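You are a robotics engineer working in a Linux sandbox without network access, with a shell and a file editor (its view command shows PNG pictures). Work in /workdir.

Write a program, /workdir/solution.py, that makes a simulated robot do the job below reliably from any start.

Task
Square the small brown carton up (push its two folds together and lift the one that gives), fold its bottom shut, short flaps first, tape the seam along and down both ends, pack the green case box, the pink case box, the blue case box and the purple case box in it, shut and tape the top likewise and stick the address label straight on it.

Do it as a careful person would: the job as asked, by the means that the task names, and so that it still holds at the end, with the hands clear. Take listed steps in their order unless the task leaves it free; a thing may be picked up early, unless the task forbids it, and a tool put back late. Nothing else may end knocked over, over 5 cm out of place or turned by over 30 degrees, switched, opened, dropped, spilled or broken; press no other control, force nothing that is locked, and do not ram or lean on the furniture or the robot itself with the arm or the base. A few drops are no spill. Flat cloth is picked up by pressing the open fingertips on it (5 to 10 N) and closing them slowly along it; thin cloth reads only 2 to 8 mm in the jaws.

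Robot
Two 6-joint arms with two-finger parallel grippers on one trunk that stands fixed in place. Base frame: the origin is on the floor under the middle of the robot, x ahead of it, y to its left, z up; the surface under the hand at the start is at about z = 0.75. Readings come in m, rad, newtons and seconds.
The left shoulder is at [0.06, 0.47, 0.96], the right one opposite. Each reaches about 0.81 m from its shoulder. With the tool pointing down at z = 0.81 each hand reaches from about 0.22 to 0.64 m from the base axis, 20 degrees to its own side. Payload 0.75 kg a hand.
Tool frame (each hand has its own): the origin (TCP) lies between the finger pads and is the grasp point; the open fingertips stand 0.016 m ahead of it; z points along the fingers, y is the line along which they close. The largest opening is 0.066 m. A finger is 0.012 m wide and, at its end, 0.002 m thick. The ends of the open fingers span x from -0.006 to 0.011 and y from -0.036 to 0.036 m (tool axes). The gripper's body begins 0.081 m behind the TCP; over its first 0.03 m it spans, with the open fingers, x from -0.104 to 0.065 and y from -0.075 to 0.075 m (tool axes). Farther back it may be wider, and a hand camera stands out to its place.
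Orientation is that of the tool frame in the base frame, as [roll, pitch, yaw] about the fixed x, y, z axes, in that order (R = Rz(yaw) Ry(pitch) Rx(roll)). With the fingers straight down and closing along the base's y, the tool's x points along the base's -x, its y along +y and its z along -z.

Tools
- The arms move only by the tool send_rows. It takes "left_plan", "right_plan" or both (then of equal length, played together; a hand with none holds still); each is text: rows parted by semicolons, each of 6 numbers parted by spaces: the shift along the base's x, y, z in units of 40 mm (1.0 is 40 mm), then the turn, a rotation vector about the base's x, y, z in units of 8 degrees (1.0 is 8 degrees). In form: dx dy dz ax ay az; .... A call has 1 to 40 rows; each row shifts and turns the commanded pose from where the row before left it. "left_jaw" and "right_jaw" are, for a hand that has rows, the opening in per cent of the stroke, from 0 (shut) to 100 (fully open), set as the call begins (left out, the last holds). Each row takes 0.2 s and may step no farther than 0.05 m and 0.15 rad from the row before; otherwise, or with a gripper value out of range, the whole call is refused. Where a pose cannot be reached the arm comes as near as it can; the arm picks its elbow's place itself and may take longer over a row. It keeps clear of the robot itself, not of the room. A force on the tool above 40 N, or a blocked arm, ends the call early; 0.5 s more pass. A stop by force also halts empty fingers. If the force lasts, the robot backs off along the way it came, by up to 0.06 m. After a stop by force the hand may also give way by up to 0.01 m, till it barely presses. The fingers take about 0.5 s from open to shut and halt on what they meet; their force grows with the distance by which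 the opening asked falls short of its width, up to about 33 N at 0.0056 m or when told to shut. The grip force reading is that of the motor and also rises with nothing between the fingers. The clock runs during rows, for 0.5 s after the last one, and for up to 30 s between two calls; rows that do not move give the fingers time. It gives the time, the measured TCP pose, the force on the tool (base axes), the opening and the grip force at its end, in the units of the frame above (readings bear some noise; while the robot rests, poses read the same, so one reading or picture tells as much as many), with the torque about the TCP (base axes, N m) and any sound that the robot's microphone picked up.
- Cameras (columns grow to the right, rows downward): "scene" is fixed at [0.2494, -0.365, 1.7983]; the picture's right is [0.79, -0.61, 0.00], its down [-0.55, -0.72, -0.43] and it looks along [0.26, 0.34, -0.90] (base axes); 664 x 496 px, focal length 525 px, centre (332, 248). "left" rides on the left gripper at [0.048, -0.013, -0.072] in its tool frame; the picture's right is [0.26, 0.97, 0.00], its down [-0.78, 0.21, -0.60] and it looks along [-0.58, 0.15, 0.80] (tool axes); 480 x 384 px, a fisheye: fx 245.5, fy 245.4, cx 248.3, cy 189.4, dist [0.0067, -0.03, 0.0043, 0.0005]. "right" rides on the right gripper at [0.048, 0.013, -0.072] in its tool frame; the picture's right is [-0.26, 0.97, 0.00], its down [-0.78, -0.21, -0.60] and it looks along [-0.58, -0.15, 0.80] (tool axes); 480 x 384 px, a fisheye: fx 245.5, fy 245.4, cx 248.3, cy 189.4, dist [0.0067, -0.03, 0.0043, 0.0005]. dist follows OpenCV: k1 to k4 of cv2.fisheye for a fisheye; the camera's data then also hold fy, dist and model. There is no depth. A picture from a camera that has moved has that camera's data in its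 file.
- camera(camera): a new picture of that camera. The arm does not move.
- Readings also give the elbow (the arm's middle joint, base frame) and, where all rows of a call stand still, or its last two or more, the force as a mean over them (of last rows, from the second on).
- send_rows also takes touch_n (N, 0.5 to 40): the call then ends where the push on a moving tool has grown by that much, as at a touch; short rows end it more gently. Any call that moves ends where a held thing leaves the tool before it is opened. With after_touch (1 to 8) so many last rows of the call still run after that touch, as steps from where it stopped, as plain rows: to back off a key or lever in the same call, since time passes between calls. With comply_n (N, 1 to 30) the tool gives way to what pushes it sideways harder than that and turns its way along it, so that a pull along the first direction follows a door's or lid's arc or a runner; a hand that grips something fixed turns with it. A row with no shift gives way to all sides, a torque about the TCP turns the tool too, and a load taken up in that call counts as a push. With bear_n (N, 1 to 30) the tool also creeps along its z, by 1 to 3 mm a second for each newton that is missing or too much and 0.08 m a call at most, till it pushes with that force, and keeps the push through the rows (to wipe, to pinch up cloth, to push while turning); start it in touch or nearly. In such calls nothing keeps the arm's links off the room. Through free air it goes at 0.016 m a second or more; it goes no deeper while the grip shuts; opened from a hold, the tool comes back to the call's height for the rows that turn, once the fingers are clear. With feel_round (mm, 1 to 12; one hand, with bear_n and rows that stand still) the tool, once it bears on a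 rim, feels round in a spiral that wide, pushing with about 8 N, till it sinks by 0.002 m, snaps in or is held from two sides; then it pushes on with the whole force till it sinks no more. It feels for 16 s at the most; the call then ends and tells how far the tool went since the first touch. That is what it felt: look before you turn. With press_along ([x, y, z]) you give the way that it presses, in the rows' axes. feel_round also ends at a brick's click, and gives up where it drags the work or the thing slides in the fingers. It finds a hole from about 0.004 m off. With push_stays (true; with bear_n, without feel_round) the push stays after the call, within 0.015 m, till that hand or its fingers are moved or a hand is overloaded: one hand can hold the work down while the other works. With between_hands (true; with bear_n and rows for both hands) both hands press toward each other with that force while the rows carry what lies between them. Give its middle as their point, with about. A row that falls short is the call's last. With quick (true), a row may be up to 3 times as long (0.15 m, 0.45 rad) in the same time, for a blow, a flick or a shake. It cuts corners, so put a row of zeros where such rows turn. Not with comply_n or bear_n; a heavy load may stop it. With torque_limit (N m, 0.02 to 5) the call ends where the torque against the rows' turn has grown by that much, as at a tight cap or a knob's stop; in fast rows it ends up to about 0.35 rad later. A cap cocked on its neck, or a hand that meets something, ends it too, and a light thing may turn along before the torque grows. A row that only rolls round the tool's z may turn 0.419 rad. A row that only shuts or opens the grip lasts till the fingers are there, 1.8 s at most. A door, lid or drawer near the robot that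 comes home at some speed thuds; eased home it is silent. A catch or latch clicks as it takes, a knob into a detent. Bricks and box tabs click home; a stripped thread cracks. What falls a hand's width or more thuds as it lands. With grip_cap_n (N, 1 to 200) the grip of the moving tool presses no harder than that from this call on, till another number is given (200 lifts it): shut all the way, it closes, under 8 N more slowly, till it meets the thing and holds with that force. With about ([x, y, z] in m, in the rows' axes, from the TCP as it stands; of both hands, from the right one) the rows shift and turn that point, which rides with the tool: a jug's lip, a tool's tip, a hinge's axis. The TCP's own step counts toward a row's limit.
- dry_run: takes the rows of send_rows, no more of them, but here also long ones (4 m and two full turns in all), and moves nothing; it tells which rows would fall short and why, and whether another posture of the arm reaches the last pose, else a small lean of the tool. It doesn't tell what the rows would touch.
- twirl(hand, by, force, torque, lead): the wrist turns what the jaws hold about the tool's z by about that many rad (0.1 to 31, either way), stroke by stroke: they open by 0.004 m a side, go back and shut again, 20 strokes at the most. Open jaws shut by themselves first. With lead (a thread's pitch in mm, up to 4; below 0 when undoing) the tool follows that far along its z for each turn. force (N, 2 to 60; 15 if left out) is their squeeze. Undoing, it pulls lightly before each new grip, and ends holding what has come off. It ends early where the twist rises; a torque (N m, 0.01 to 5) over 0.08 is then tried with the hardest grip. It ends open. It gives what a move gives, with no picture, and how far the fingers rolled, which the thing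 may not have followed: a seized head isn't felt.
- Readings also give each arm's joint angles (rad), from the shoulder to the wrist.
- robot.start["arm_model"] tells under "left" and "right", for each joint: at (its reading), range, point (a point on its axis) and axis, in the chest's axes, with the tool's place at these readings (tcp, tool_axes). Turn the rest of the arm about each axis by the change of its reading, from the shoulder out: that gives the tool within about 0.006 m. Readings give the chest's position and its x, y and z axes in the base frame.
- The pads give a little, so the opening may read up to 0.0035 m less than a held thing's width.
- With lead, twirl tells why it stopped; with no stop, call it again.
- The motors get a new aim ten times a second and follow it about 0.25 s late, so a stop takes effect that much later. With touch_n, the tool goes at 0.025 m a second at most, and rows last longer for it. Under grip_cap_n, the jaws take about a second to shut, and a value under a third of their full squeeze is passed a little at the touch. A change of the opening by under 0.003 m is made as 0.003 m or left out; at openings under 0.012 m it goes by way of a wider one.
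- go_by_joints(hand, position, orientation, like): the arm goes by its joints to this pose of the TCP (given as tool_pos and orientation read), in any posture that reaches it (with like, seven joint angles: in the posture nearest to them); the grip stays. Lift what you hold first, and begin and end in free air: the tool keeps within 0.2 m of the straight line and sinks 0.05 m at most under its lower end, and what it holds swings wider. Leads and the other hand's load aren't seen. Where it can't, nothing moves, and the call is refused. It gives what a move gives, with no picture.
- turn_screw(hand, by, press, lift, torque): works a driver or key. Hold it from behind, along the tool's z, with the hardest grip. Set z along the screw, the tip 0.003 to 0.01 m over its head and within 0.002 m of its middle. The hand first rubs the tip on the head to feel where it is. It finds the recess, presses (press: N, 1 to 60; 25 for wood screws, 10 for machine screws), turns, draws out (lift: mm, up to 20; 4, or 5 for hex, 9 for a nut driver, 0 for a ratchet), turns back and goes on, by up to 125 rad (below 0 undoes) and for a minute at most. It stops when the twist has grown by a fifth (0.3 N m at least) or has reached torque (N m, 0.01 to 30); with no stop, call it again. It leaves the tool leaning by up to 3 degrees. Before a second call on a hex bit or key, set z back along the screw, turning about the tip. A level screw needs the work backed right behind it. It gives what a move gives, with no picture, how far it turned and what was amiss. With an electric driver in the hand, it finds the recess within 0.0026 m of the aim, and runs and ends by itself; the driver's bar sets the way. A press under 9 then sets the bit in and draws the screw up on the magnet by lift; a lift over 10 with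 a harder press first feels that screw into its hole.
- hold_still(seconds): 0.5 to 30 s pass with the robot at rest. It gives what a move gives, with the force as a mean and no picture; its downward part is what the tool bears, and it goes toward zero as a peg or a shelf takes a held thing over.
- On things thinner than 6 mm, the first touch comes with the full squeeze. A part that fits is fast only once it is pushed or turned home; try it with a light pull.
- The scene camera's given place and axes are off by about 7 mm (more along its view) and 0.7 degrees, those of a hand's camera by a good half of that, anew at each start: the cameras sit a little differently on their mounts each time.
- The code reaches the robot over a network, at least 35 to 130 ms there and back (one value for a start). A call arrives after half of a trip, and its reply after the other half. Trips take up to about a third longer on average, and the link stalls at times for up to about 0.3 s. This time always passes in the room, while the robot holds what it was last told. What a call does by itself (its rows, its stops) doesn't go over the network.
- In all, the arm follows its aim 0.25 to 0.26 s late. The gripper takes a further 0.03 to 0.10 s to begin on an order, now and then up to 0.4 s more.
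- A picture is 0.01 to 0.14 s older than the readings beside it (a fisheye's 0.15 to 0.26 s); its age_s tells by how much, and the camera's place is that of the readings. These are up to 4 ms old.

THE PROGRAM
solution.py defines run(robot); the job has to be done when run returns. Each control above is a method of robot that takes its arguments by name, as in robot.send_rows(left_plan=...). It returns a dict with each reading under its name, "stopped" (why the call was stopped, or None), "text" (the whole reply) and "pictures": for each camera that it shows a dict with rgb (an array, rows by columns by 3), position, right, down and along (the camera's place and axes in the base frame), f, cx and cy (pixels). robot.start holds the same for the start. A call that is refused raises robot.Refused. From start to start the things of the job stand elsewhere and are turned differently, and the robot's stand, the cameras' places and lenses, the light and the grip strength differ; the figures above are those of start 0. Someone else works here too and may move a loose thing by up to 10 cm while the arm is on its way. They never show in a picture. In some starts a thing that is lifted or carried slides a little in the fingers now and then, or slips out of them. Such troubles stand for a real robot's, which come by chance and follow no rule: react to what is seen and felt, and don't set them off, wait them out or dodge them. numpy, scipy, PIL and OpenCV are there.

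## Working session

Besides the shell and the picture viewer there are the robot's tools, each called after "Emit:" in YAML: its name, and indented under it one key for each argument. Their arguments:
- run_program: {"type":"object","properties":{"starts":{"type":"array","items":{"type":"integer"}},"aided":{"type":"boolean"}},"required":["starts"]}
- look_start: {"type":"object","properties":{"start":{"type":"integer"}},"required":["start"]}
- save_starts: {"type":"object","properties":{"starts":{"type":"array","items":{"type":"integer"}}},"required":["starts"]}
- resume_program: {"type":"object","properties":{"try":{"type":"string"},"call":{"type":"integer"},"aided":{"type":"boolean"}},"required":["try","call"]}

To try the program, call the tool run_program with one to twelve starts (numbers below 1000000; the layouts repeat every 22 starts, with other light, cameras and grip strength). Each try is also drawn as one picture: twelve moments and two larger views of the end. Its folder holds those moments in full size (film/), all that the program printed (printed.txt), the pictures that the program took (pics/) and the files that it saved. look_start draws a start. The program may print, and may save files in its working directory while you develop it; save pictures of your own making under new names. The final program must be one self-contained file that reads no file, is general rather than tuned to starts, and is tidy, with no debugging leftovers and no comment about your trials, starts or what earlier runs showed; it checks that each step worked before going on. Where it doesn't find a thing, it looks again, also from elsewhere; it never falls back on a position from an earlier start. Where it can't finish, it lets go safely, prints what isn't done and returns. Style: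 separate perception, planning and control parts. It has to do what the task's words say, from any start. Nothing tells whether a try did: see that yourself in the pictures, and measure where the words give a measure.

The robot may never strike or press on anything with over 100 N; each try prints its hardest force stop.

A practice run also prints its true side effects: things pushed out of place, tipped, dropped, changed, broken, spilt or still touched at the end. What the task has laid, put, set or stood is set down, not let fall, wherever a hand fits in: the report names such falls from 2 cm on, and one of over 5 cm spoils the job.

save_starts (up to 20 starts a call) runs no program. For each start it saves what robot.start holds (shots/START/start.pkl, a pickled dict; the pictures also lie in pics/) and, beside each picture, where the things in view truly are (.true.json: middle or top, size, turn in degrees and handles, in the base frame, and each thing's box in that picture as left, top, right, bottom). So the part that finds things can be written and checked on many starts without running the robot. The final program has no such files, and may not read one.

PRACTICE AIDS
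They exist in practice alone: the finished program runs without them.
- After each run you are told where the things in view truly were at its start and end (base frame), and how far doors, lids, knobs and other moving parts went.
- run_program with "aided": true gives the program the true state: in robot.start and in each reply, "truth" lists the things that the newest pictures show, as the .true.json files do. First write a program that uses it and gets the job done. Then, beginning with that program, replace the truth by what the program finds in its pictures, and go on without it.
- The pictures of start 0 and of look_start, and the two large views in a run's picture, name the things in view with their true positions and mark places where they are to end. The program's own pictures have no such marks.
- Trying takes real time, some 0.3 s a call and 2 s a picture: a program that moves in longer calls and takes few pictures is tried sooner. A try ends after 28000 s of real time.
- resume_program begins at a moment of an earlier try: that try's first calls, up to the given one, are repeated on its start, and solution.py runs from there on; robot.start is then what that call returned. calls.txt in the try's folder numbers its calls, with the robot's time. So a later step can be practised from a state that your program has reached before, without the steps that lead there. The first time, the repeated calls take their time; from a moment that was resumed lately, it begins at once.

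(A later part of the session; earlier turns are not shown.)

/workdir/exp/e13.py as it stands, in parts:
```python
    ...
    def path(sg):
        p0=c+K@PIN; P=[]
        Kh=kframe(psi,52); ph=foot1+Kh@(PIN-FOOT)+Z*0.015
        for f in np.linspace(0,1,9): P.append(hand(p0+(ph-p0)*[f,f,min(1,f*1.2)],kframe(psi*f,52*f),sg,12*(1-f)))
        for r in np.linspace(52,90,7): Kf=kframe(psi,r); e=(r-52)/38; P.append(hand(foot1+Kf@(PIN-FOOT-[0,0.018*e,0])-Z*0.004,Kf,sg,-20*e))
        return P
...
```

Emit:
run_program:
  starts: [158,159,160,161,162,163,164,165,166,167,173,174]

```text
start 158: the program ran to its end; ended at 1554 s after 798 calls; force stops 0; side effects: none; picture: runs/157_start158/film.png
truly, at the start (base frame, m): small brown carton middle [0.423, -0.273, 0.752], turned -83.0 degrees; green case box middle [0.354, -0.101, 0.769], turned -177.0 degrees; small brown carton inside top [0.379, -0.279, 0.838], turned -83.0 degrees; pink case box middle [0.322, 0.063, 0.769], turned -89.0 degrees; blue case box middle [0.494, 0.013, 0.769], turned -60.0 degrees; purple case box middle [0.634, -0.129, 0.769], turned -96.0 degrees; address label middle [0.611, 0.042, 0.825], turned -78.0 degrees; small brown carton left wall middle [0.419, -0.239, 0.759], turned to 2.0 degrees (shut 90.0, open 0.0); small brown carton left bottom flap middle [0.33, -0.25, 0.759], turned to 0.0 degrees (shut 90.0, open 0.0); small brown carton front bottom flap middle [0.33, -0.285, 0.752], turned to 0.0 degrees (shut 90.0, open 0.0); small brown carton left top flap middle [0.508, -0.227, 0.759], turned to 0.0 degrees (shut 90.0, open 0.0); small brown carton front top flap middle [0.516, -0.262, 0.752], turned to 0.0 degrees (shut 90.0, open 0.0);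 small brown carton back wall middle [0.445, -0.442, 0.762], turned to 178.0 degrees (shut 90.0, open 0.0); small brown carton back bottom flap middle [0.352, -0.454, 0.762], turned to 0.0 degrees (shut 90.0, open 0.0); label feeder middle [0.636, 0.047, 0.787], turned -78.0 degrees; small brown carton back top flap middle [0.538, -0.43, 0.762], turned to 0.0 degrees (shut 90.0, open 0.0)
truly, at the end (base frame, m): small brown carton middle [0.483, -0.08, 0.802], turned -33.0 degrees; address label middle [0.417, -0.187, 0.855], turned -122.0 degrees
truly, parts that move: small brown carton left wall turns from 90 (shut) to 0 (open) degrees: 2 at the start, 2 to 135 on the way, 87.8 at the end; small brown carton left bottom flap turns from 90 (shut) to 0 (open) degrees: 0 at the start, 0 to 135.7 on the way, 89.7 at the end; small brown carton front bottom flap turns from 90 (shut) to 0 (open) degrees: 0 at the start, 0 to 90.3 on the way, 90 at the end; small brown carton left top flap turns from 90 (shut) to 0 (open) degrees: 0 at the start, 0 to 126.2 on the way, 90 at the end; small brown carton front top flap turns from 90 (shut) to 0 (open) degrees: 0 at the start, -0.2 to 90.3 on the way, 90.2 at the end; small brown carton back wall turns from 90 (shut) to 0 (open) degrees: 178 at the start, 45 to 178 on the way, 92.2 at the end; small brown carton back bottom flap turns from 90 (shut) to 0 (open) degrees: 0 at the start, -0.6 to 90.3 on the way, 90 at the end; small brown carton back top flap turns from 90 (shut) to 0 (open) degrees: 0 at the start, -0.7 to 90.3 on the way, 90.2 at the end
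Trouble at "clear purple": stopped in row 6 (right hand): the held thing left the tool; the commanded pose is now the measured one
The job is done.

start 159: the program ran to its end; ended at 1540 s after 781 calls; force stops 0; side effects: none; picture: runs/157_start159/film.png
truly, at the start (base frame, m): small brown carton middle [0.417, -0.056, 0.752], turned -91.0 degrees; green case box middle [0.323, 0.17, 0.769], turned -17.0 degrees; small brown carton inside top [0.372, -0.055, 0.838], turned -91.0 degrees; pink case box middle [0.305, 0.282, 0.769], turned -92.0 degrees; blue case box middle [0.47, 0.2, 0.769], turned -138.0 degrees; purple case box middle [0.638, 0.11, 0.769], turned 177.0 degrees; address label middle [0.623, 0.223, 0.825], turned -84.0 degrees; small brown carton left bottom flap middle [0.328, -0.019, 0.759], turned to 0.0 degrees (shut 90.0, open 0.0); small brown carton front bottom flap middle [0.323, -0.054, 0.752], turned to 0.0 degrees (shut 90.0, open 0.0); small brown carton left wall middle [0.417, -0.021, 0.759], turned to 2.0 degrees (shut 90.0, open 0.0); small brown carton back bottom flap middle [0.321, -0.224, 0.762], turned to 0.0 degrees (shut 90.0, open 0.0); small brown carton back wall middle [0.414, -0.226, 0.762], turned to 178.0 degrees (shut 90.0, open 0.0); small brown carton left top flap middle [0.507, -0.022, 0.759], turned to 0.0 degrees (shut 90.0, open 0.0); small brown carton front top flap middle [0.511, -0.057, 0.752], turned to 0.0 degrees (shut 90.0, open 0.0); small brown carton back top flap middle [0.508, -0.227, 0.762], turned to 0.0 degrees (shut 90.0, open 0.0); label feeder middle [0.649, 0.225, 0.787], turned -84.0 degrees
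truly, at the end (base frame, m): small brown carton middle [0.485, -0.087, 0.802], turned -36.0 degrees; address label middle [0.409, -0.194, 0.855], turned -127.0 degrees; red tape gun middle [0.446, -0.451, 0.779], turned 6.0 degrees
truly, parts that move: small brown carton left bottom flap turns from 90 (shut) to 0 (open) degrees: 0 at the start, 0 to 136.8 on the way, 89.7 at the end; small brown carton front bottom flap turns from 90 (shut) to 0 (open) degrees: 0 at the start, 0 to 90.3 on the way, 90 at the end; small brown carton left wall turns from 90 (shut) to 0 (open) degrees: 2 at the start, 2 to 135 on the way, 87.8 at the end; small brown carton back bottom flap turns from 90 (shut) to 0 (open) degrees: 0 at the start, -2.8 to 90.3 on the way, 90 at the end; small brown carton back wall turns from 90 (shut) to 0 (open) degrees: 178 at the start, 45 to 178 on the way, 92.2 at the end; small brown carton left top flap turns from 90 (shut) to 0 (open) degrees: 0 at the start, 0 to 125.5 on the way, 90 at the end; small brown carton front top flap turns from 90 (shut) to 0 (open) degrees: 0 at the start, -0.6 to 90.3 on the way, 90.2 at the end; small brown carton back top flap turns from 90 (shut) to 0 (open) degrees: 0 at the start, -0.2 to 90.3 on the way, 90.3 at the end
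Trouble at "purple": stopped in row 8 (left hand): the held thing left the tool; the commanded pose is now the measured one
The job is done.

start 160: the program ran to its end; ended at 1568 s after 793 calls; force stops 0; side effects: none; picture: runs/157_start160/film.png
truly, at the start (base frame, m): small brown carton middle [0.48, -0.035, 0.752], turned -90.0 degrees; green case box middle [0.347, 0.157, 0.769], turned 0.0 degrees; small brown carton inside top [0.435, -0.035, 0.838], turned -90.0 degrees; pink case box middle [0.393, 0.293, 0.769], turned 163.0 degrees; blue case box middle [0.502, 0.21, 0.769], turned -87.0 degrees; purple case box middle [0.699, -0.167, 0.769], turned 71.0 degrees; address label middle [0.625, 0.21, 0.825], turned -90.0 degrees; small brown carton front bottom flap middle [0.386, -0.035, 0.752], turned to 0.0 degrees (shut 90.0, open 0.0); small brown carton left bottom flap middle [0.39, 0.0, 0.759], turned to 0.0 degrees (shut 90.0, open 0.0); small brown carton back bottom flap middle [0.386, -0.205, 0.762], turned to 0.0 degrees (shut 90.0, open 0.0); small brown carton left wall middle [0.48, 0.0, 0.759], turned to 2.0 degrees (shut 90.0, open 0.0); small brown carton back wall middle [0.48, -0.205, 0.762], turned to 178.0 degrees (shut 90.0, open 0.0); small brown carton left top flap middle [0.57, 0.0, 0.759], turned to 0.0 degrees (shut 90.0, open 0.0); small brown carton front top flap middle [0.574, -0.035, 0.752], turned to 0.0 degrees (shut 90.0, open 0.0); label feeder middle [0.651, 0.21, 0.787], turned -90.0 degrees; small brown carton back top flap middle [0.574, -0.205, 0.762], turned to 0.0 degrees (shut 90.0, open 0.0)
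truly, at the end (base frame, m): small brown carton middle [0.477, -0.089, 0.802], turned -36.0 degrees; address label middle [0.399, -0.195, 0.855], turned -128.0 degrees
truly, parts that move: small brown carton front bottom flap turns from 90 (shut) to 0 (open) degrees: 0 at the start, 0 to 90.3 on the way, 90 at the end; small brown carton left bottom flap turns from 90 (shut) to 0 (open) degrees: 0 at the start, 0 to 136 on the way, 89.7 at the end; small brown carton back bottom flap turns from 90 (shut) to 0 (open) degrees: 0 at the start, -2.8 to 90.3 on the way, 90 at the end; small brown carton left wall turns from 90 (shut) to 0 (open) degrees: 2 at the start, 2 to 135 on the way, 87.8 at the end; small brown carton back wall turns from 90 (shut) to 0 (open) degrees: 178 at the start, 45 to 178 on the way, 92.2 at the end; small brown carton left top flap turns from 90 (shut) to 0 (open) degrees: 0 at the start, 0 to 119.8 on the way, 90 at the end; small brown carton front top flap turns from 90 (shut) to 0 (open) degrees: 0 at the start, -0.2 to 90.3 on the way, 90.2 at the end; small brown carton back top flap turns from 90 (shut) to 0 (open) degrees: 0 at the start, 0 to 90.3 on the way, 90.2 at the end
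The job is done.

start 161: the program ran to its end; ended at 1598 s after 791 calls; force stops 0; side effects: none; picture: runs/157_start161/film.png
truly, at the start (base frame, m): green case box middle [0.406, 0.201, 0.769], turned 83.0 degrees; small brown carton inside top [0.42, 0.017, 0.838], turned -103.0 degrees; pink case box middle [0.347, 0.336, 0.769], turned -52.0 degrees; blue case box middle [0.53, 0.302, 0.769], turned -89.0 degrees; purple case box middle [0.649, -0.228, 0.769], turned 103.0 degrees; address label middle [0.632, 0.248, 0.825], turned -113.0 degrees; small brown carton back bottom flap middle [0.335, -0.138, 0.762], turned to 0.0 degrees (shut 90.0, open 0.0); small brown carton left bottom flap middle [0.384, 0.061, 0.759], turned to 0.0 degrees (shut 90.0, open 0.0); small brown carton front bottom flap middle [0.372, 0.027, 0.752], turned to 0.0 degrees (shut 90.0, open 0.0); small brown carton back wall middle [0.427, -0.159, 0.762], turned to 178.0 degrees (shut 90.0, open 0.0); small brown carton left wall middle [0.472, 0.041, 0.759], turned to 2.0 degrees (shut 90.0, open 0.0); label feeder middle [0.656, 0.237, 0.787], turned -113.0 degrees; small brown carton left top flap middle [0.559, 0.022, 0.759], turned to 0.0 degrees (shut 90.0, open 0.0); small brown carton back top flap middle [0.519, -0.179, 0.762], turned to 0.0 degrees (shut 90.0, open 0.0); small brown carton front top flap middle [0.556, -0.013, 0.752], turned to 0.0 degrees (shut 90.0, open 0.0)
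truly, at the end (base frame, m): small brown carton middle [0.487, -0.087, 0.802], turned -38.0 degrees; address label middle [0.411, -0.19, 0.855], turned -127.0 degrees
truly, parts that move: small brown carton back bottom flap turns from 90 (shut) to 0 (open) degrees: 0 at the start, -2.5 to 90.3 on the way, 90 at the end; small brown carton left bottom flap turns from 90 (shut) to 0 (open) degrees: 0 at the start, 0 to 135.9 on the way, 89.7 at the end; small brown carton front bottom flap turns from 90 (shut) to 0 (open) degrees: 0 at the start, 0 to 90.3 on the way, 90 at the end; small brown carton back wall turns from 90 (shut) to 0 (open) degrees: 178 at the start, 45 to 178 on the way, 92.2 at the end; small brown carton left wall turns from 90 (shut) to 0 (open) degrees: 2 at the start, 2 to 135 on the way, 87.8 at the end; small brown carton left top flap turns from 90 (shut) to 0 (open) degrees: 0 at the start, 0 to 127.8 on the way, 90 at the end; small brown carton back top flap turns from 90 (shut) to 0 (open) degrees: 0 at the start, 0 to 90.3 on the way, 90.3 at the end; small brown carton front top flap turns from 90 (shut) to 0 (open) degrees: 0 at the start, -0.5 to 90.3 on the way, 90.2 at the end
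The job is done.

start 162: the program ran to its end; ended at 1521 s after 776 calls; force stops 0; side effects: none; picture: runs/157_start162/film.png
truly, at the start (base frame, m): green case box middle [0.451, 0.189, 0.769], turned -3.0 degrees; small brown carton inside top [0.437, -0.008, 0.838], turned -107.0 degrees; pink case box middle [0.299, 0.241, 0.769], turned -93.0 degrees; blue case box middle [0.458, 0.324, 0.769], turned 115.0 degrees; purple case box middle [0.654, -0.245, 0.769], turned -114.0 degrees; address label middle [0.601, 0.209, 0.825], turned -69.0 degrees; small brown carton back bottom flap middle [0.341, -0.157, 0.762], turned to 0.0 degrees (shut 90.0, open 0.0); small brown carton front bottom flap middle [0.39, 0.006, 0.752], turned to 0.0 degrees (shut 90.0, open 0.0); small brown carton left bottom flap middle [0.403, 0.038, 0.759], turned to 0.0 degrees (shut 90.0, open 0.0); small brown carton back wall middle [0.431, -0.184, 0.762], turned to 178.0 degrees (shut 90.0, open 0.0); small brown carton left wall middle [0.49, 0.013, 0.759], turned to 2.0 degrees (shut 90.0, open 0.0); small brown carton back top flap middle [0.521, -0.21, 0.762], turned to 0.0 degrees (shut 90.0, open 0.0); small brown carton front top flap middle [0.57, -0.048, 0.752], turned to 0.0 degrees (shut 90.0, open 0.0); small brown carton left top flap middle [0.576, -0.013, 0.759], turned to 0.0 degrees (shut 90.0, open 0.0); label feeder middle [0.625, 0.218, 0.787], turned -69.0 degrees; red tape gun middle [0.449, -0.453, 0.779], turned 5.0 degrees
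truly, at the end (base frame, m): small brown carton middle [0.484, -0.083, 0.802], turned -36.0 degrees; address label middle [0.406, -0.189, 0.855], turned -127.0 degrees; red tape gun middle [0.447, -0.447, 0.779], turned 9.0 degrees
truly, parts that move: small brown carton back bottom flap turns from 90 (shut) to 0 (open) degrees: 0 at the start, -1.6 to 90.3 on the way, 90 at the end; small brown carton front bottom flap turns from 90 (shut) to 0 (open) degrees: 0 at the start, 0 to 90.3 on the way, 90 at the end; small brown carton left bottom flap turns from 90 (shut) to 0 (open) degrees: 0 at the start, 0 to 136.8 on the way, 89.7 at the end; small brown carton back wall turns from 90 (shut) to 0 (open) degrees: 178 at the start, 45 to 178 on the way, 92.2 at the end; small brown carton left wall turns from 90 (shut) to 0 (open) degrees: 2 at the start, 2 to 135 on the way, 87.8 at the end; small brown carton back top flap turns from 90 (shut) to 0 (open) degrees: 0 at the start, 0 to 90.3 on the way, 90.3 at the end; small brown carton front top flap turns from 90 (shut) to 0 (open) degrees: 0 at the start, -0.2 to 90.3 on the way, 90.2 at the end; small brown carton left top flap turns from 90 (shut) to 0 (open) degrees: 0 at the start, 0 to 125.8 on the way, 90 at the end
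The job is done.

start 163: the program ran to its end; ended at 1549 s after 756 calls; force stops 0; side effects: none; picture: runs/157_start163/film.png
truly, at the start (base frame, m): small brown carton middle [0.424, -0.052, 0.752], turned -92.0 degrees; green case box middle [0.452, 0.158, 0.769], turned 160.0 degrees; small brown carton inside top [0.38, -0.051, 0.838], turned -92.0 degrees; pink case box middle [0.32, 0.205, 0.769], turned -113.0 degrees; blue case box middle [0.462, 0.27, 0.769], turned -177.0 degrees; purple case box middle [0.609, -0.24, 0.769], turned -79.0 degrees; address label middle [0.644, 0.19, 0.825], turned -59.0 degrees; small brown carton back bottom flap middle [0.324, -0.218, 0.762], turned to 0.0 degrees (shut 90.0, open 0.0); small brown carton front bottom flap middle [0.33, -0.049, 0.752], turned to 0.0 degrees (shut 90.0, open 0.0); small brown carton left bottom flap middle [0.336, -0.014, 0.759], turned to 0.0 degrees (shut 90.0, open 0.0); small brown carton back wall middle [0.417, -0.222, 0.762], turned to 178.0 degrees (shut 90.0, open 0.0); small brown carton left wall middle [0.425, -0.017, 0.759], turned to 2.0 degrees (shut 90.0, open 0.0); small brown carton back top flap middle [0.511, -0.226, 0.762], turned to 0.0 degrees (shut 90.0, open 0.0); small brown carton front top flap middle [0.518, -0.056, 0.752], turned to 0.0 degrees (shut 90.0, open 0.0); small brown carton left top flap middle [0.515, -0.021, 0.759], turned to 0.0 degrees (shut 90.0, open 0.0); label feeder middle [0.666, 0.203, 0.787], turned -59.0 degrees
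truly, at the end (base frame, m): small brown carton middle [0.483, -0.082, 0.802], turned -34.0 degrees; address label middle [0.412, -0.19, 0.855], turned -123.0 degrees; red tape gun middle [0.441, -0.452, 0.779], turned 8.0 degrees
truly, parts that move: small brown carton back bottom flap turns from 90 (shut) to 0 (open) degrees: 0 at the start, -4 to 90.3 on the way, 90 at the end; small brown carton front bottom flap turns from 90 (shut) to 0 (open) degrees: 0 at the start, 0 to 90.3 on the way, 90 at the end; small brown carton left bottom flap turns from 90 (shut) to 0 (open) degrees: 0 at the start, 0 to 135.8 on the way, 89.7 at the end; small brown carton back wall turns from 90 (shut) to 0 (open) degrees: 178 at the start, 45 to 178 on the way, 92.2 at the end; small brown carton left wall turns from 90 (shut) to 0 (open) degrees: 2 at the start, 2 to 135 on the way, 87.8 at the end; small brown carton back top flap turns from 90 (shut) to 0 (open) degrees: 0 at the start, 0 to 90.3 on the way, 90.3 at the end; small brown carton front top flap turns from 90 (shut) to 0 (open) degrees: 0 at the start, -0.3 to 90.3 on the way, 90.2 at the end; small brown carton left top flap turns from 90 (shut) to 0 (open) degrees: 0 at the start, 0 to 127.9 on the way, 90 at the end
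The job is done.

start 164: the program ran to its end; ended at 1586 s after 800 calls; force stops 0; side effects: none; picture: runs/157_start164/film.png
truly, at the start (base frame, m): green case box middle [0.376, 0.188, 0.769], turned -58.0 degrees; small brown carton inside top [0.45, -0.041, 0.838], turned -98.0 degrees; pink case box middle [0.411, 0.342, 0.769], turned 22.0 degrees; blue case box middle [0.493, 0.157, 0.769], turned -77.0 degrees; purple case box middle [0.672, -0.129, 0.769], turned 75.0 degrees; address label middle [0.607, 0.192, 0.825], turned -71.0 degrees; small brown carton back bottom flap middle [0.379, -0.203, 0.762], turned to 0.0 degrees (shut 90.0, open 0.0); small brown carton front bottom flap middle [0.401, -0.034, 0.752], turned to 0.0 degrees (shut 90.0, open 0.0); small brown carton left bottom flap middle [0.409, 0.0, 0.759], turned to 0.0 degrees (shut 90.0, open 0.0); small brown carton back wall middle [0.472, -0.215, 0.762], turned to 178.0 degrees (shut 90.0, open 0.0); small brown carton left wall middle [0.499, -0.012, 0.759], turned to 2.0 degrees (shut 90.0, open 0.0); label feeder middle [0.631, 0.201, 0.787], turned -71.0 degrees; small brown carton back top flap middle [0.565, -0.227, 0.762], turned to 0.0 degrees (shut 90.0, open 0.0); small brown carton front top flap middle [0.587, -0.059, 0.752], turned to 0.0 degrees (shut 90.0, open 0.0); small brown carton left top flap middle [0.588, -0.024, 0.759], turned to 0.0 degrees (shut 90.0, open 0.0)
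truly, at the end (base frame, m): small brown carton middle [0.484, -0.09, 0.802], turned -37.0 degrees; address label middle [0.406, -0.192, 0.855], turned -127.0 degrees
truly, parts that move: small brown carton back bottom flap turns from 90 (shut) to 0 (open) degrees: 0 at the start, -3.8 to 90.3 on the way, 90 at the end; small brown carton front bottom flap turns from 90 (shut) to 0 (open) degrees: 0 at the start, 0 to 90.3 on the way, 90 at the end; small brown carton left bottom flap turns from 90 (shut) to 0 (open) degrees: 0 at the start, 0 to 135.5 on the way, 89.7 at the end; small brown carton back wall turns from 90 (shut) to 0 (open) degrees: 178 at the start, 45 to 178 on the way, 92.2 at the end; small brown carton left wall turns from 90 (shut) to 0 (open) degrees: 2 at the start, 2 to 135 on the way, 87.8 at the end; small brown carton back top flap turns from 90 (shut) to 0 (open) degrees: 0 at the start, 0 to 90.3 on the way, 90.3 at the end; small brown carton front top flap turns from 90 (shut) to 0 (open) degrees: 0 at the start, 0 to 90.3 on the way, 90.2 at the end; small brown carton left top flap turns from 90 (shut) to 0 (open) degrees: 0 at the start, 0 to 125.5 on the way, 90 at the end
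The job is done.

start 165: the program ran to its end; ended at 1840 s after 932 calls; force stops 0; side effects: none; picture: runs/157_start165/film.png
truly, at the start (base frame, m): small brown carton middle [0.437, -0.079, 0.752], turned -72.0 degrees; green case box middle [0.424, 0.128, 0.769], turned 76.0 degrees; small brown carton inside top [0.394, -0.092, 0.838], turned -72.0 degrees; pink case box middle [0.428, 0.249, 0.769], turned 7.0 degrees; blue case box middle [0.56, 0.272, 0.769], turned -70.0 degrees; purple case box middle [0.692, -0.267, 0.769], turned 123.0 degrees; address label middle [0.609, 0.129, 0.825], turned -113.0 degrees; small brown carton left bottom flap middle [0.341, -0.072, 0.759], turned to 0.0 degrees (shut 90.0, open 0.0); small brown carton front bottom flap middle [0.348, -0.107, 0.752], turned to 0.0 degrees (shut 90.0, open 0.0); small brown carton left wall middle [0.426, -0.045, 0.759], turned to 2.0 degrees (shut 90.0, open 0.0); label feeder middle [0.633, 0.119, 0.787], turned -113.0 degrees; small brown carton left top flap middle [0.512, -0.018, 0.759], turned to 0.0 degrees (shut 90.0, open 0.0); small brown carton back bottom flap middle [0.399, -0.269, 0.762], turned to 0.0 degrees (shut 90.0, open 0.0); small brown carton front top flap middle [0.526, -0.05, 0.752], turned to 0.0 degrees (shut 90.0, open 0.0); small brown carton back wall middle [0.488, -0.241, 0.762], turned to 178.0 degrees (shut 90.0, open 0.0)
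truly, at the end (base frame, m): small brown carton middle [0.478, -0.084, 0.802], turned -35.0 degrees; address label middle [0.406, -0.191, 0.855], turned -125.0 degrees
truly, parts that move: small brown carton left bottom flap turns from 90 (shut) to 0 (open) degrees: 0 at the start, 0 to 136.6 on the way, 89.7 at the end; small brown carton front bottom flap turns from 90 (shut) to 0 (open) degrees: 0 at the start, 0 to 90.3 on the way, 90 at the end; small brown carton left wall turns from 90 (shut) to 0 (open) degrees: 2 at the start, 2 to 135 on the way, 87.8 at the end; small brown carton left top flap turns from 90 (shut) to 0 (open) degrees: 0 at the start, 0 to 125.7 on the way, 90 at the end; small brown carton back bottom flap turns from 90 (shut) to 0 (open) degrees: 0 at the start, -4.6 to 90.3 on the way, 90 at the end; small brown carton front top flap turns from 90 (shut) to 0 (open) degrees: 0 at the start, -1 to 90.3 on the way, 90.2 at the end; small brown carton back wall turns from 90 (shut) to 0 (open) degrees: 178 at the start, 45 to 178 on the way, 92.2 at the end; small brown carton back top flap turns from 90 (shut) to 0 (open) degrees: 0 at the start, 0 to 90.3 on the way, 90.3 at the end
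The job is done.

start 166: the program ran to its end; ended at 1603 s after 802 calls; force stops 0; side effects: none; picture: runs/157_start166/film.png
truly, at the start (base frame, m): green case box middle [0.321, 0.163, 0.769], turned 154.0 degrees; small brown carton inside top [0.424, -0.045, 0.838], turned -100.0 degrees; pink case box middle [0.347, 0.341, 0.769], turned 16.0 degrees; blue case box middle [0.507, 0.17, 0.769], turned -122.0 degrees; purple case box middle [0.644, -0.156, 0.769], turned 162.0 degrees; address label middle [0.654, 0.166, 0.825], turned -104.0 degrees; small brown carton back bottom flap middle [0.345, -0.204, 0.762], turned to 0.0 degrees (shut 90.0, open 0.0); small brown carton front bottom flap middle [0.375, -0.036, 0.752], turned to 0.0 degrees (shut 90.0, open 0.0); small brown carton left bottom flap middle [0.385, -0.003, 0.759], turned to 0.0 degrees (shut 90.0, open 0.0); small brown carton back wall middle [0.438, -0.22, 0.762], turned to 178.0 degrees (shut 90.0, open 0.0); small brown carton left wall middle [0.474, -0.018, 0.759], turned to 2.0 degrees (shut 90.0, open 0.0); small brown carton back top flap middle [0.53, -0.237, 0.762], turned to 0.0 degrees (shut 90.0, open 0.0); small brown carton front top flap middle [0.56, -0.07, 0.752], turned to 0.0 degrees (shut 90.0, open 0.0); small brown carton left top flap middle [0.562, -0.034, 0.759], turned to 0.0 degrees (shut 90.0, open 0.0); red tape gun middle [0.449, -0.453, 0.779], turned 5.0 degrees
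truly, at the end (base frame, m): small brown carton middle [0.488, -0.082, 0.802], turned -35.0 degrees; address label middle [0.415, -0.19, 0.855], turned -127.0 degrees; red tape gun middle [0.444, -0.446, 0.779], turned 4.0 degrees
truly, parts that move: small brown carton back bottom flap turns from 90 (shut) to 0 (open) degrees: 0 at the start, -3.8 to 90.3 on the way, 90 at the end; small brown carton front bottom flap turns from 90 (shut) to 0 (open) degrees: 0 at the start, 0 to 90.3 on the way, 90 at the end; small brown carton left bottom flap turns from 90 (shut) to 0 (open) degrees: 0 at the start, 0 to 136.6 on the way, 89.7 at the end; small brown carton back wall turns from 90 (shut) to 0 (open) degrees: 178 at the start, 45 to 178 on the way, 92 at the end; small brown carton left wall turns from 90 (shut) to 0 (open) degrees: 2 at the start, 2 to 135 on the way, 88 at the end; small brown carton back top flap turns from 90 (shut) to 0 (open) degrees: 0 at the start, 0 to 90.3 on the way, 90.3 at the end; small brown carton front top flap turns from 90 (shut) to 0 (open) degrees: 0 at the start, -0.2 to 90.3 on the way, 90.2 at the end; small brown carton left top flap turns from 90 (shut) to 0 (open) degrees: 0 at the start, 0 to 126.2 on the way, 90 at the end
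The job is done.

start 167: the program ran to its end; ended at 1661 s after 852 calls; force stops 1, the hardest at 48 N; side effects: none; picture: runs/157_start167/film.png
truly, at the start (base frame, m): small brown carton middle [0.417, -0.082, 0.752], turned -75.0 degrees; green case box middle [0.511, 0.143, 0.769], turned -108.0 degrees; small brown carton inside top [0.374, -0.094, 0.838], turned -75.0 degrees; pink case box middle [0.373, 0.13, 0.769], turned -22.0 degrees; blue case box middle [0.533, 0.284, 0.769], turned -180.0 degrees; purple case box middle [0.701, -0.221, 0.769], turned -95.0 degrees; address label middle [0.65, 0.098, 0.825], turned -105.0 degrees; small brown carton front bottom flap middle [0.327, -0.107, 0.752], turned to 0.0 degrees (shut 90.0, open 0.0); small brown carton left bottom flap middle [0.321, -0.072, 0.759], turned to 0.0 degrees (shut 90.0, open 0.0); small brown carton back bottom flap middle [0.371, -0.271, 0.762], turned to 0.0 degrees (shut 90.0, open 0.0); small brown carton left wall middle [0.408, -0.048, 0.759], turned to 2.0 degrees (shut 90.0, open 0.0); small brown carton back wall middle [0.462, -0.246, 0.762], turned to 178.0 degrees (shut 90.0, open 0.0); small brown carton left top flap middle [0.495, -0.025, 0.759], turned to 0.0 degrees (shut 90.0, open 0.0); label feeder middle [0.675, 0.091, 0.787], turned -105.0 degrees; small brown carton front top flap middle [0.508, -0.058, 0.752], turned to 0.0 degrees (shut 90.0, open 0.0); small brown carton back top flap middle [0.552, -0.222, 0.762], turned to 0.0 degrees (shut 90.0, open 0.0)
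truly, at the end (base frame, m): small brown carton middle [0.481, -0.093, 0.802], turned -36.0 degrees; address label middle [0.406, -0.199, 0.855], turned -127.0 degrees
truly, parts that move: small brown carton front bottom flap turns from 90 (shut) to 0 (open) degrees: 0 at the start, 0 to 90.3 on the way, 90 at the end; small brown carton left bottom flap turns from 90 (shut) to 0 (open) degrees: 0 at the start, 0 to 136 on the way, 89.7 at the end; small brown carton back bottom flap turns from 90 (shut) to 0 (open) degrees: 0 at the start, -1.7 to 90.3 on the way, 90 at the end; small brown carton left wall turns from 90 (shut) to 0 (open) degrees: 2 at the start, 2 to 135 on the way, 87.8 at the end; small brown carton back wall turns from 90 (shut) to 0 (open) degrees: 178 at the start, 45 to 178 on the way, 92.2 at the end; small brown carton left top flap turns from 90 (shut) to 0 (open) degrees: 0 at the start, 0 to 123.9 on the way, 90 at the end; small brown carton front top flap turns from 90 (shut) to 0 (open) degrees: 0 at the start, -0.8 to 90.3 on the way, 90.2 at the end; small brown carton back top flap turns from 90 (shut) to 0 (open) degrees: 0 at the start, 0 to 90.3 on the way, 90.3 at the end
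Trouble at "purple": stopped in row 5 (left hand): the force on the tool passed its limit at 48 N (the readings are from after the stop); the commanded pose is now the measured one
The job is done.

start 173: the program ran to its end; ended at 1670 s after 812 calls; force stops 2, the hardest at 50 N; side effects: none; picture: runs/157_start173/film.png
truly, at the start (base frame, m): small brown carton middle [0.43, -0.235, 0.752], turned -90.0 degrees; green case box middle [0.637, -0.144, 0.769], turned -103.0 degrees; small brown carton inside top [0.385, -0.235, 0.838], turned -90.0 degrees; pink case box middle [0.326, 0.017, 0.769], turned -121.0 degrees; blue case box middle [0.474, 0.044, 0.769], turned -118.0 degrees; purple case box middle [0.651, -0.359, 0.769], turned -3.0 degrees; address label middle [0.575, 0.01, 0.825], turned -90.0 degrees; small brown carton left wall middle [0.43, -0.2, 0.759], turned to 2.0 degrees (shut 90.0, open 0.0); small brown carton front bottom flap middle [0.336, -0.235, 0.752], turned to 0.0 degrees (shut 90.0, open 0.0); small brown carton left bottom flap middle [0.34, -0.2, 0.759], turned to 0.0 degrees (shut 90.0, open 0.0); small brown carton back wall middle [0.43, -0.405, 0.762], turned to 178.0 degrees (shut 90.0, open 0.0); small brown carton left top flap middle [0.52, -0.2, 0.759], turned to 0.0 degrees (shut 90.0, open 0.0); small brown carton front top flap middle [0.524, -0.235, 0.752], turned to 0.0 degrees (shut 90.0, open 0.0); small brown carton back bottom flap middle [0.336, -0.405, 0.762], turned to 0.0 degrees (shut 90.0, open 0.0); small brown carton back top flap middle [0.524, -0.405, 0.762], turned to 0.0 degrees (shut 90.0, open 0.0); label feeder middle [0.601, 0.01, 0.787], turned -90.0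 degrees
truly, at the end (base frame, m): small brown carton middle [0.493, 0.058, 0.802], turned -90.0 degrees; green case box middle [0.445, -0.006, 0.776], turned -77.0 degrees; small brown carton inside top [0.406, 0.059, 0.758], turned -90.0 degrees; pink case box middle [0.363, -0.009, 0.776], turned -87.0 degrees; blue case box middle [0.441, 0.104, 0.776], turned -104.0 degrees; purple case box middle [0.379, 0.109, 0.886], turned 87.0 degrees; address label middle [0.575, 0.01, 0.825], turned -90.0 degrees
truly, parts that move: small brown carton left wall turns from 90 (shut) to 0 (open) degrees: 2 at the start, 2 to 135 on the way, 87.8 at the end; small brown carton front bottom flap turns from 90 (shut) to 0 (open) degrees: 0 at the start, -1.5 to 90.3 on the way, 90 at the end; small brown carton left bottom flap turns from 90 (shut) to 0 (open) degrees: 0 at the start, 0 to 135.1 on the way, 89.8 at the end; small brown carton back wall turns from 90 (shut) to 0 (open) degrees: 178 at the start, 45 to 178 on the way, 92.2 at the end; small brown carton left top flap turns from 90 (shut) to 0 (open) degrees: 0 at the start, 0 to 113.4 on the way, 77.3 at the end; small brown carton front top flap turns from 90 (shut) to 0 (open) degrees: 0 at the start, -0.9 to 1.9 on the way, -0.9 at the end; small brown carton back bottom flap turns from 90 (shut) to 0 (open) degrees: 0 at the start, -3 to 90.3 on the way, 90.1 at the end; small brown carton back top flap turns from 90 (shut) to 0 (open) degrees: 0 at the start, -16.7 to 0 on the way, -3.2 at the end
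Trouble at "purple": stopped in row 17 (left hand): the force on the tool passed its limit at 46 N (the readings are from after the stop); the commanded pose is now the measured one
Trouble at "purple": stopped in row 1 (left hand): the force on the tool passed its limit at 50 N (the readings are from after the stop); the commanded pose is now the measured one
Trouble at "clear purple": not found: purple
Trouble at "clear purple": the left arm finds no free way
Trouble at "clear purple": the left arm finds no free way
Trouble at "clear purple": the left arm finds no free way
Trouble at "clear purple": the left arm finds no free way
Trouble at "clear purple": the left arm finds no free way
Trouble at "clear purple": the left arm finds no free way
Trouble at "clear purple": the left arm finds no free way
Not done: shutting and taping the top, packing the purple box, sticking the label on straight

start 174: the program ran to its end; ended at 1654 s after 834 calls; force stops 0; side effects: none; picture: runs/157_start174/film.png
truly, at the start (base frame, m): green case box middle [0.603, -0.073, 0.769], turned -84.0 degrees; small brown carton inside top [0.382, -0.193, 0.838], turned -83.0 degrees; pink case box middle [0.295, 0.065, 0.769], turned 91.0 degrees; blue case box middle [0.377, 0.007, 0.769], turned 85.0 degrees; purple case box middle [0.615, -0.221, 0.769], turned -99.0 degrees; address label middle [0.566, 0.077, 0.825], turned -62.0 degrees; small brown carton back wall middle [0.446, -0.356, 0.762], turned to 178.0 degrees (shut 90.0, open 0.0); small brown carton back bottom flap middle [0.353, -0.367, 0.762], turned to 0.0 degrees (shut 90.0, open 0.0); small brown carton front bottom flap middle [0.333, -0.198, 0.752], turned to 0.0 degrees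 (shut 90.0, open 0.0); small brown carton left wall middle [0.423, -0.152, 0.759], turned to 2.0 degrees (shut 90.0, open 0.0); small brown carton left bottom flap middle [0.333, -0.163, 0.759], turned to 0.0 degrees (shut 90.0, open 0.0); small brown carton back top flap middle [0.54, -0.345, 0.762], turned to 0.0 degrees (shut 90.0, open 0.0); small brown carton front top flap middle [0.52, -0.176, 0.752], turned to 0.0 degrees (shut 90.0, open 0.0); small brown carton left top flap middle [0.512, -0.142, 0.759], turned to 0.0 degrees (shut 90.0, open 0.0); red tape gun middle [0.399, -0.603, 0.779], turned 5.0 degrees; leaflet middle [0.773, -0.313, 0.883], turned -87.0 degrees
truly, at the end (base frame, m): small brown carton middle [0.48, -0.082, 0.802], turned -35.0 degrees; address label middle [0.373, -0.162, 0.855], turned -123.0 degrees; red tape gun middle [0.392, -0.604, 0.779], turned 5.0 degrees
truly, parts that move: small brown carton back wall turns from 90 (shut) to 0 (open) degrees: 178 at the start, 45 to 178 on the way, 92.2 at the end; small brown carton back bottom flap turns from 90 (shut) to 0 (open) degrees: 0 at the start, -5.2 to 90.3 on the way, 90 at the end; small brown carton front bottom flap turns from 90 (shut) to 0 (open) degrees: 0 at the start, 0 to 90.3 on the way, 90 at the end; small brown carton left wall turns from 90 (shut) to 0 (open) degrees: 2 at the start, 2 to 135 on the way, 87.8 at the end; small brown carton left bottom flap turns from 90 (shut) to 0 (open) degrees: 0 at the start, 0 to 135.6 on the way, 89.7 at the end; small brown carton back top flap turns from 90 (shut) to 0 (open) degrees: 0 at the start, -0.7 to 90.3 on the way, 90.2 at the end; small brown carton front top flap turns from 90 (shut) to 0 (open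) degrees: 0 at the start, -0.6 to 90.3 on the way, 90.2 at the end; small brown carton left top flap turns from 90 (shut) to 0 (open) degrees: 0 at the start, 0 to 127.8 on the way, 90 at the end
The job is done.
```

```bash
cd /workdir && cat > /tmp/z4.py <<'E'
import sys,glob,os,cv2,numpy as np
d='/workdir/runs/'+sys.argv[1]; lo,hi=map(int,sys.argv[2:4])
cam=[int(l.split()[0]) for l in open(d+'/calls.txt') if l.split()[0].isdigit() and 'camera' in l]
pics=sorted([f for f in glob.glob(d+'/pics/*.png') if not os.path.basename(f).startswith('000')],key=lambda f:int(os.path.basename(f).split('_')[0]))
cam=cam[-len(pics):]; ims=[]
for c,f in zip(cam,pics):
    if lo<=c<=hi and 'scene' in f:
        im=cv2.resize(cv2.imread(f)[130:400,60:400],None,fx=1.15,fy=1.15,interpolation=cv2.INTER_CUBIC); cv2.putText(im,str(c),(4,16),0,.6,(0,0,255),2); ims.append(im)
ims=ims[:25]; ims+=[ims[0]*0]*(-len(ims)%5)
cv2.imwrite('/workdir/view/a.png',np.vstack([np.hstack(ims[i:i+5]) for i in range(0,len(ims),5)]))
E
python3 /tmp/z4.py 157_start173 470 640; sed -n 1,28p final/g_boxes.py; sed -n 300,334p final/g_boxes.py; grep -n "def station" -B1 -A22 final/h_erecting.py
```

```text
# ======================================================================================
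# The steps: moving the boxes
# ======================================================================================

BOX_GRIP, BOX_WEIGHT = 12, 0.8
GAP_UNDER_BOX = 0.008
PACKING_TILT = 19
FLAT_THICKNESS = 0.008
HELD_DOUBT = (0.005, 0.001, 0.005, 2.5, 7, 2.5)
LEANS = (0, -15, 15, -30, 30, -45, 45, -55, 55)
HALF_TURNS = ((0, 0), (0, 180))
CARRYING_LAZINESS = 0.6


def box_grip(lean, flip, skew=0):
    """The tool's pose in a box's frame: the jaws close on its long sides, a little above its middle."""
    return with_tip((0, 0, 0.002), rx(skew) @ ry(lean) @ frame(-Z, flip * Y))


def backed(pose, back, up=0.0):
    return shifted(pose, Z * up - pose[1][:, 2] * back)


def corners(shape):
    p = shape.panels
    return np.concatenate([p[:, 0] + a * p[:, 1] + b * p[:, 2] for a in (0, 0.25, 0.5, 0.75, 1) for b in (0, 0.5, 1)])


            if grips:
                self.scout.park(OTHER[hand])
                if self.pick(hand, colour, grips):
                    self.put(hand, places)
                    self.awkward.discard(colour)
                    self.scout.look('scene')
                return
        self._draw_near(colours[0])

    def set_down_held(self):
        for hand, arm in self.arms.items():
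            if arm.load is not None and arm.load.name in COLOURS:
                self.put(hand, self._places(hand, arm.load.name) + [(9, self.origins[arm.load.name])])

    def _into_slot(self, slot, width, held, half):
        """The way down into a corner of the carton. The box is tilted so that the hand stays between the flaps."""
        carton, poses = self.carton, []
        height = TABLE + 2 * CARD + box_size(width) @ [0, sin(PACKING_TILT), cos(PACKING_TILT)] / 2
        for along, near, up, tilt in ((0.04, 0.02, 0.20, 0.3), (0.058, 0.032, 0.125, 1), (0.058, 0.030, 0.075, 1),
                                      (0.058, 0.028, 0.04, 1), (0.058, 0.032, GAP_UNDER_BOX, 1)):
            middle = np.r_[carton.at(along * slot[0], near * slot[1], 0)[:2], height + up]
            axes = rz(carton.yaw + 90) @ rx(PACKING_TILT * tilt * slot[1]) @ rz(half)
            poses.append(compose((middle, axes), inverse(held)))
        return poses

    def _grips_into(self, slot, width, carton):
        """The grips by which the left hand can lower a box into that corner."""
        room, grips = Room('left', hand_balls('left', width + 0.008), [carton.shape], self.world.wall), []
        for lean in range(-30, 31, 6):
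            with contextlib.suppress(NoRoom):
                make = functools.partial(self._into_slot, slot, width, inverse(box_grip(lean, 1)))
                cost = choose(room, make, HALF_TURNS, PARKED['left'], 0, 0.008)[2] + abs(lean) / 60
                grips += [(cost, lean * flip, flip, 0) for flip in (1, -1)]
        return grips

178-
179:    def station(self, carton, wish):
180-        """The carton at that station (x, y, yaw), or as near to it as other things allow."""
181-        tried = [carton.but(place=(wish[0] + dx, wish[1] + dy), yaw=wish[2])
182-                 for dx in (0, -0.015) for dy in (0, -0.02, -0.04, 0.02, 0.04)]
183-        return min(tried, key=lambda c: max(0, 0.03 - self.room_for([c])) * 4 + norm(c.middle[:2] - wish[:2]))
184-
185-    def stands_at(self, wish):
186-        now, goal = self.carton, self.station(self.carton, wish)
187-        return norm(goal.middle - now.middle) < 0.014 and abs(goal.yaw - now.yaw) < 5
188-
189-    def slide(self, wish):
190-        """Takes the standing carton between both hands and slides it to the station."""
191-        self.scout.examine(self.doubt)
192-        if not self.stands_at(wish):
193-            self._slide(self.station(self.carton, wish))
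194-            self.scout.examine(self.doubt)
195-
196-    def _carry(self, goal, stages, holds, options, opening):
197-        """Both hands take the carton through the stages: each a share of the way to the goal, a lift, a gap between
198-        fingers and card, and a squeeze. `holds(hand, carton, gap, *option)` gives a hand's pose and way of pushing."""
199-        body, chosen = self.body, {}
200-
201-        def states(start):
```

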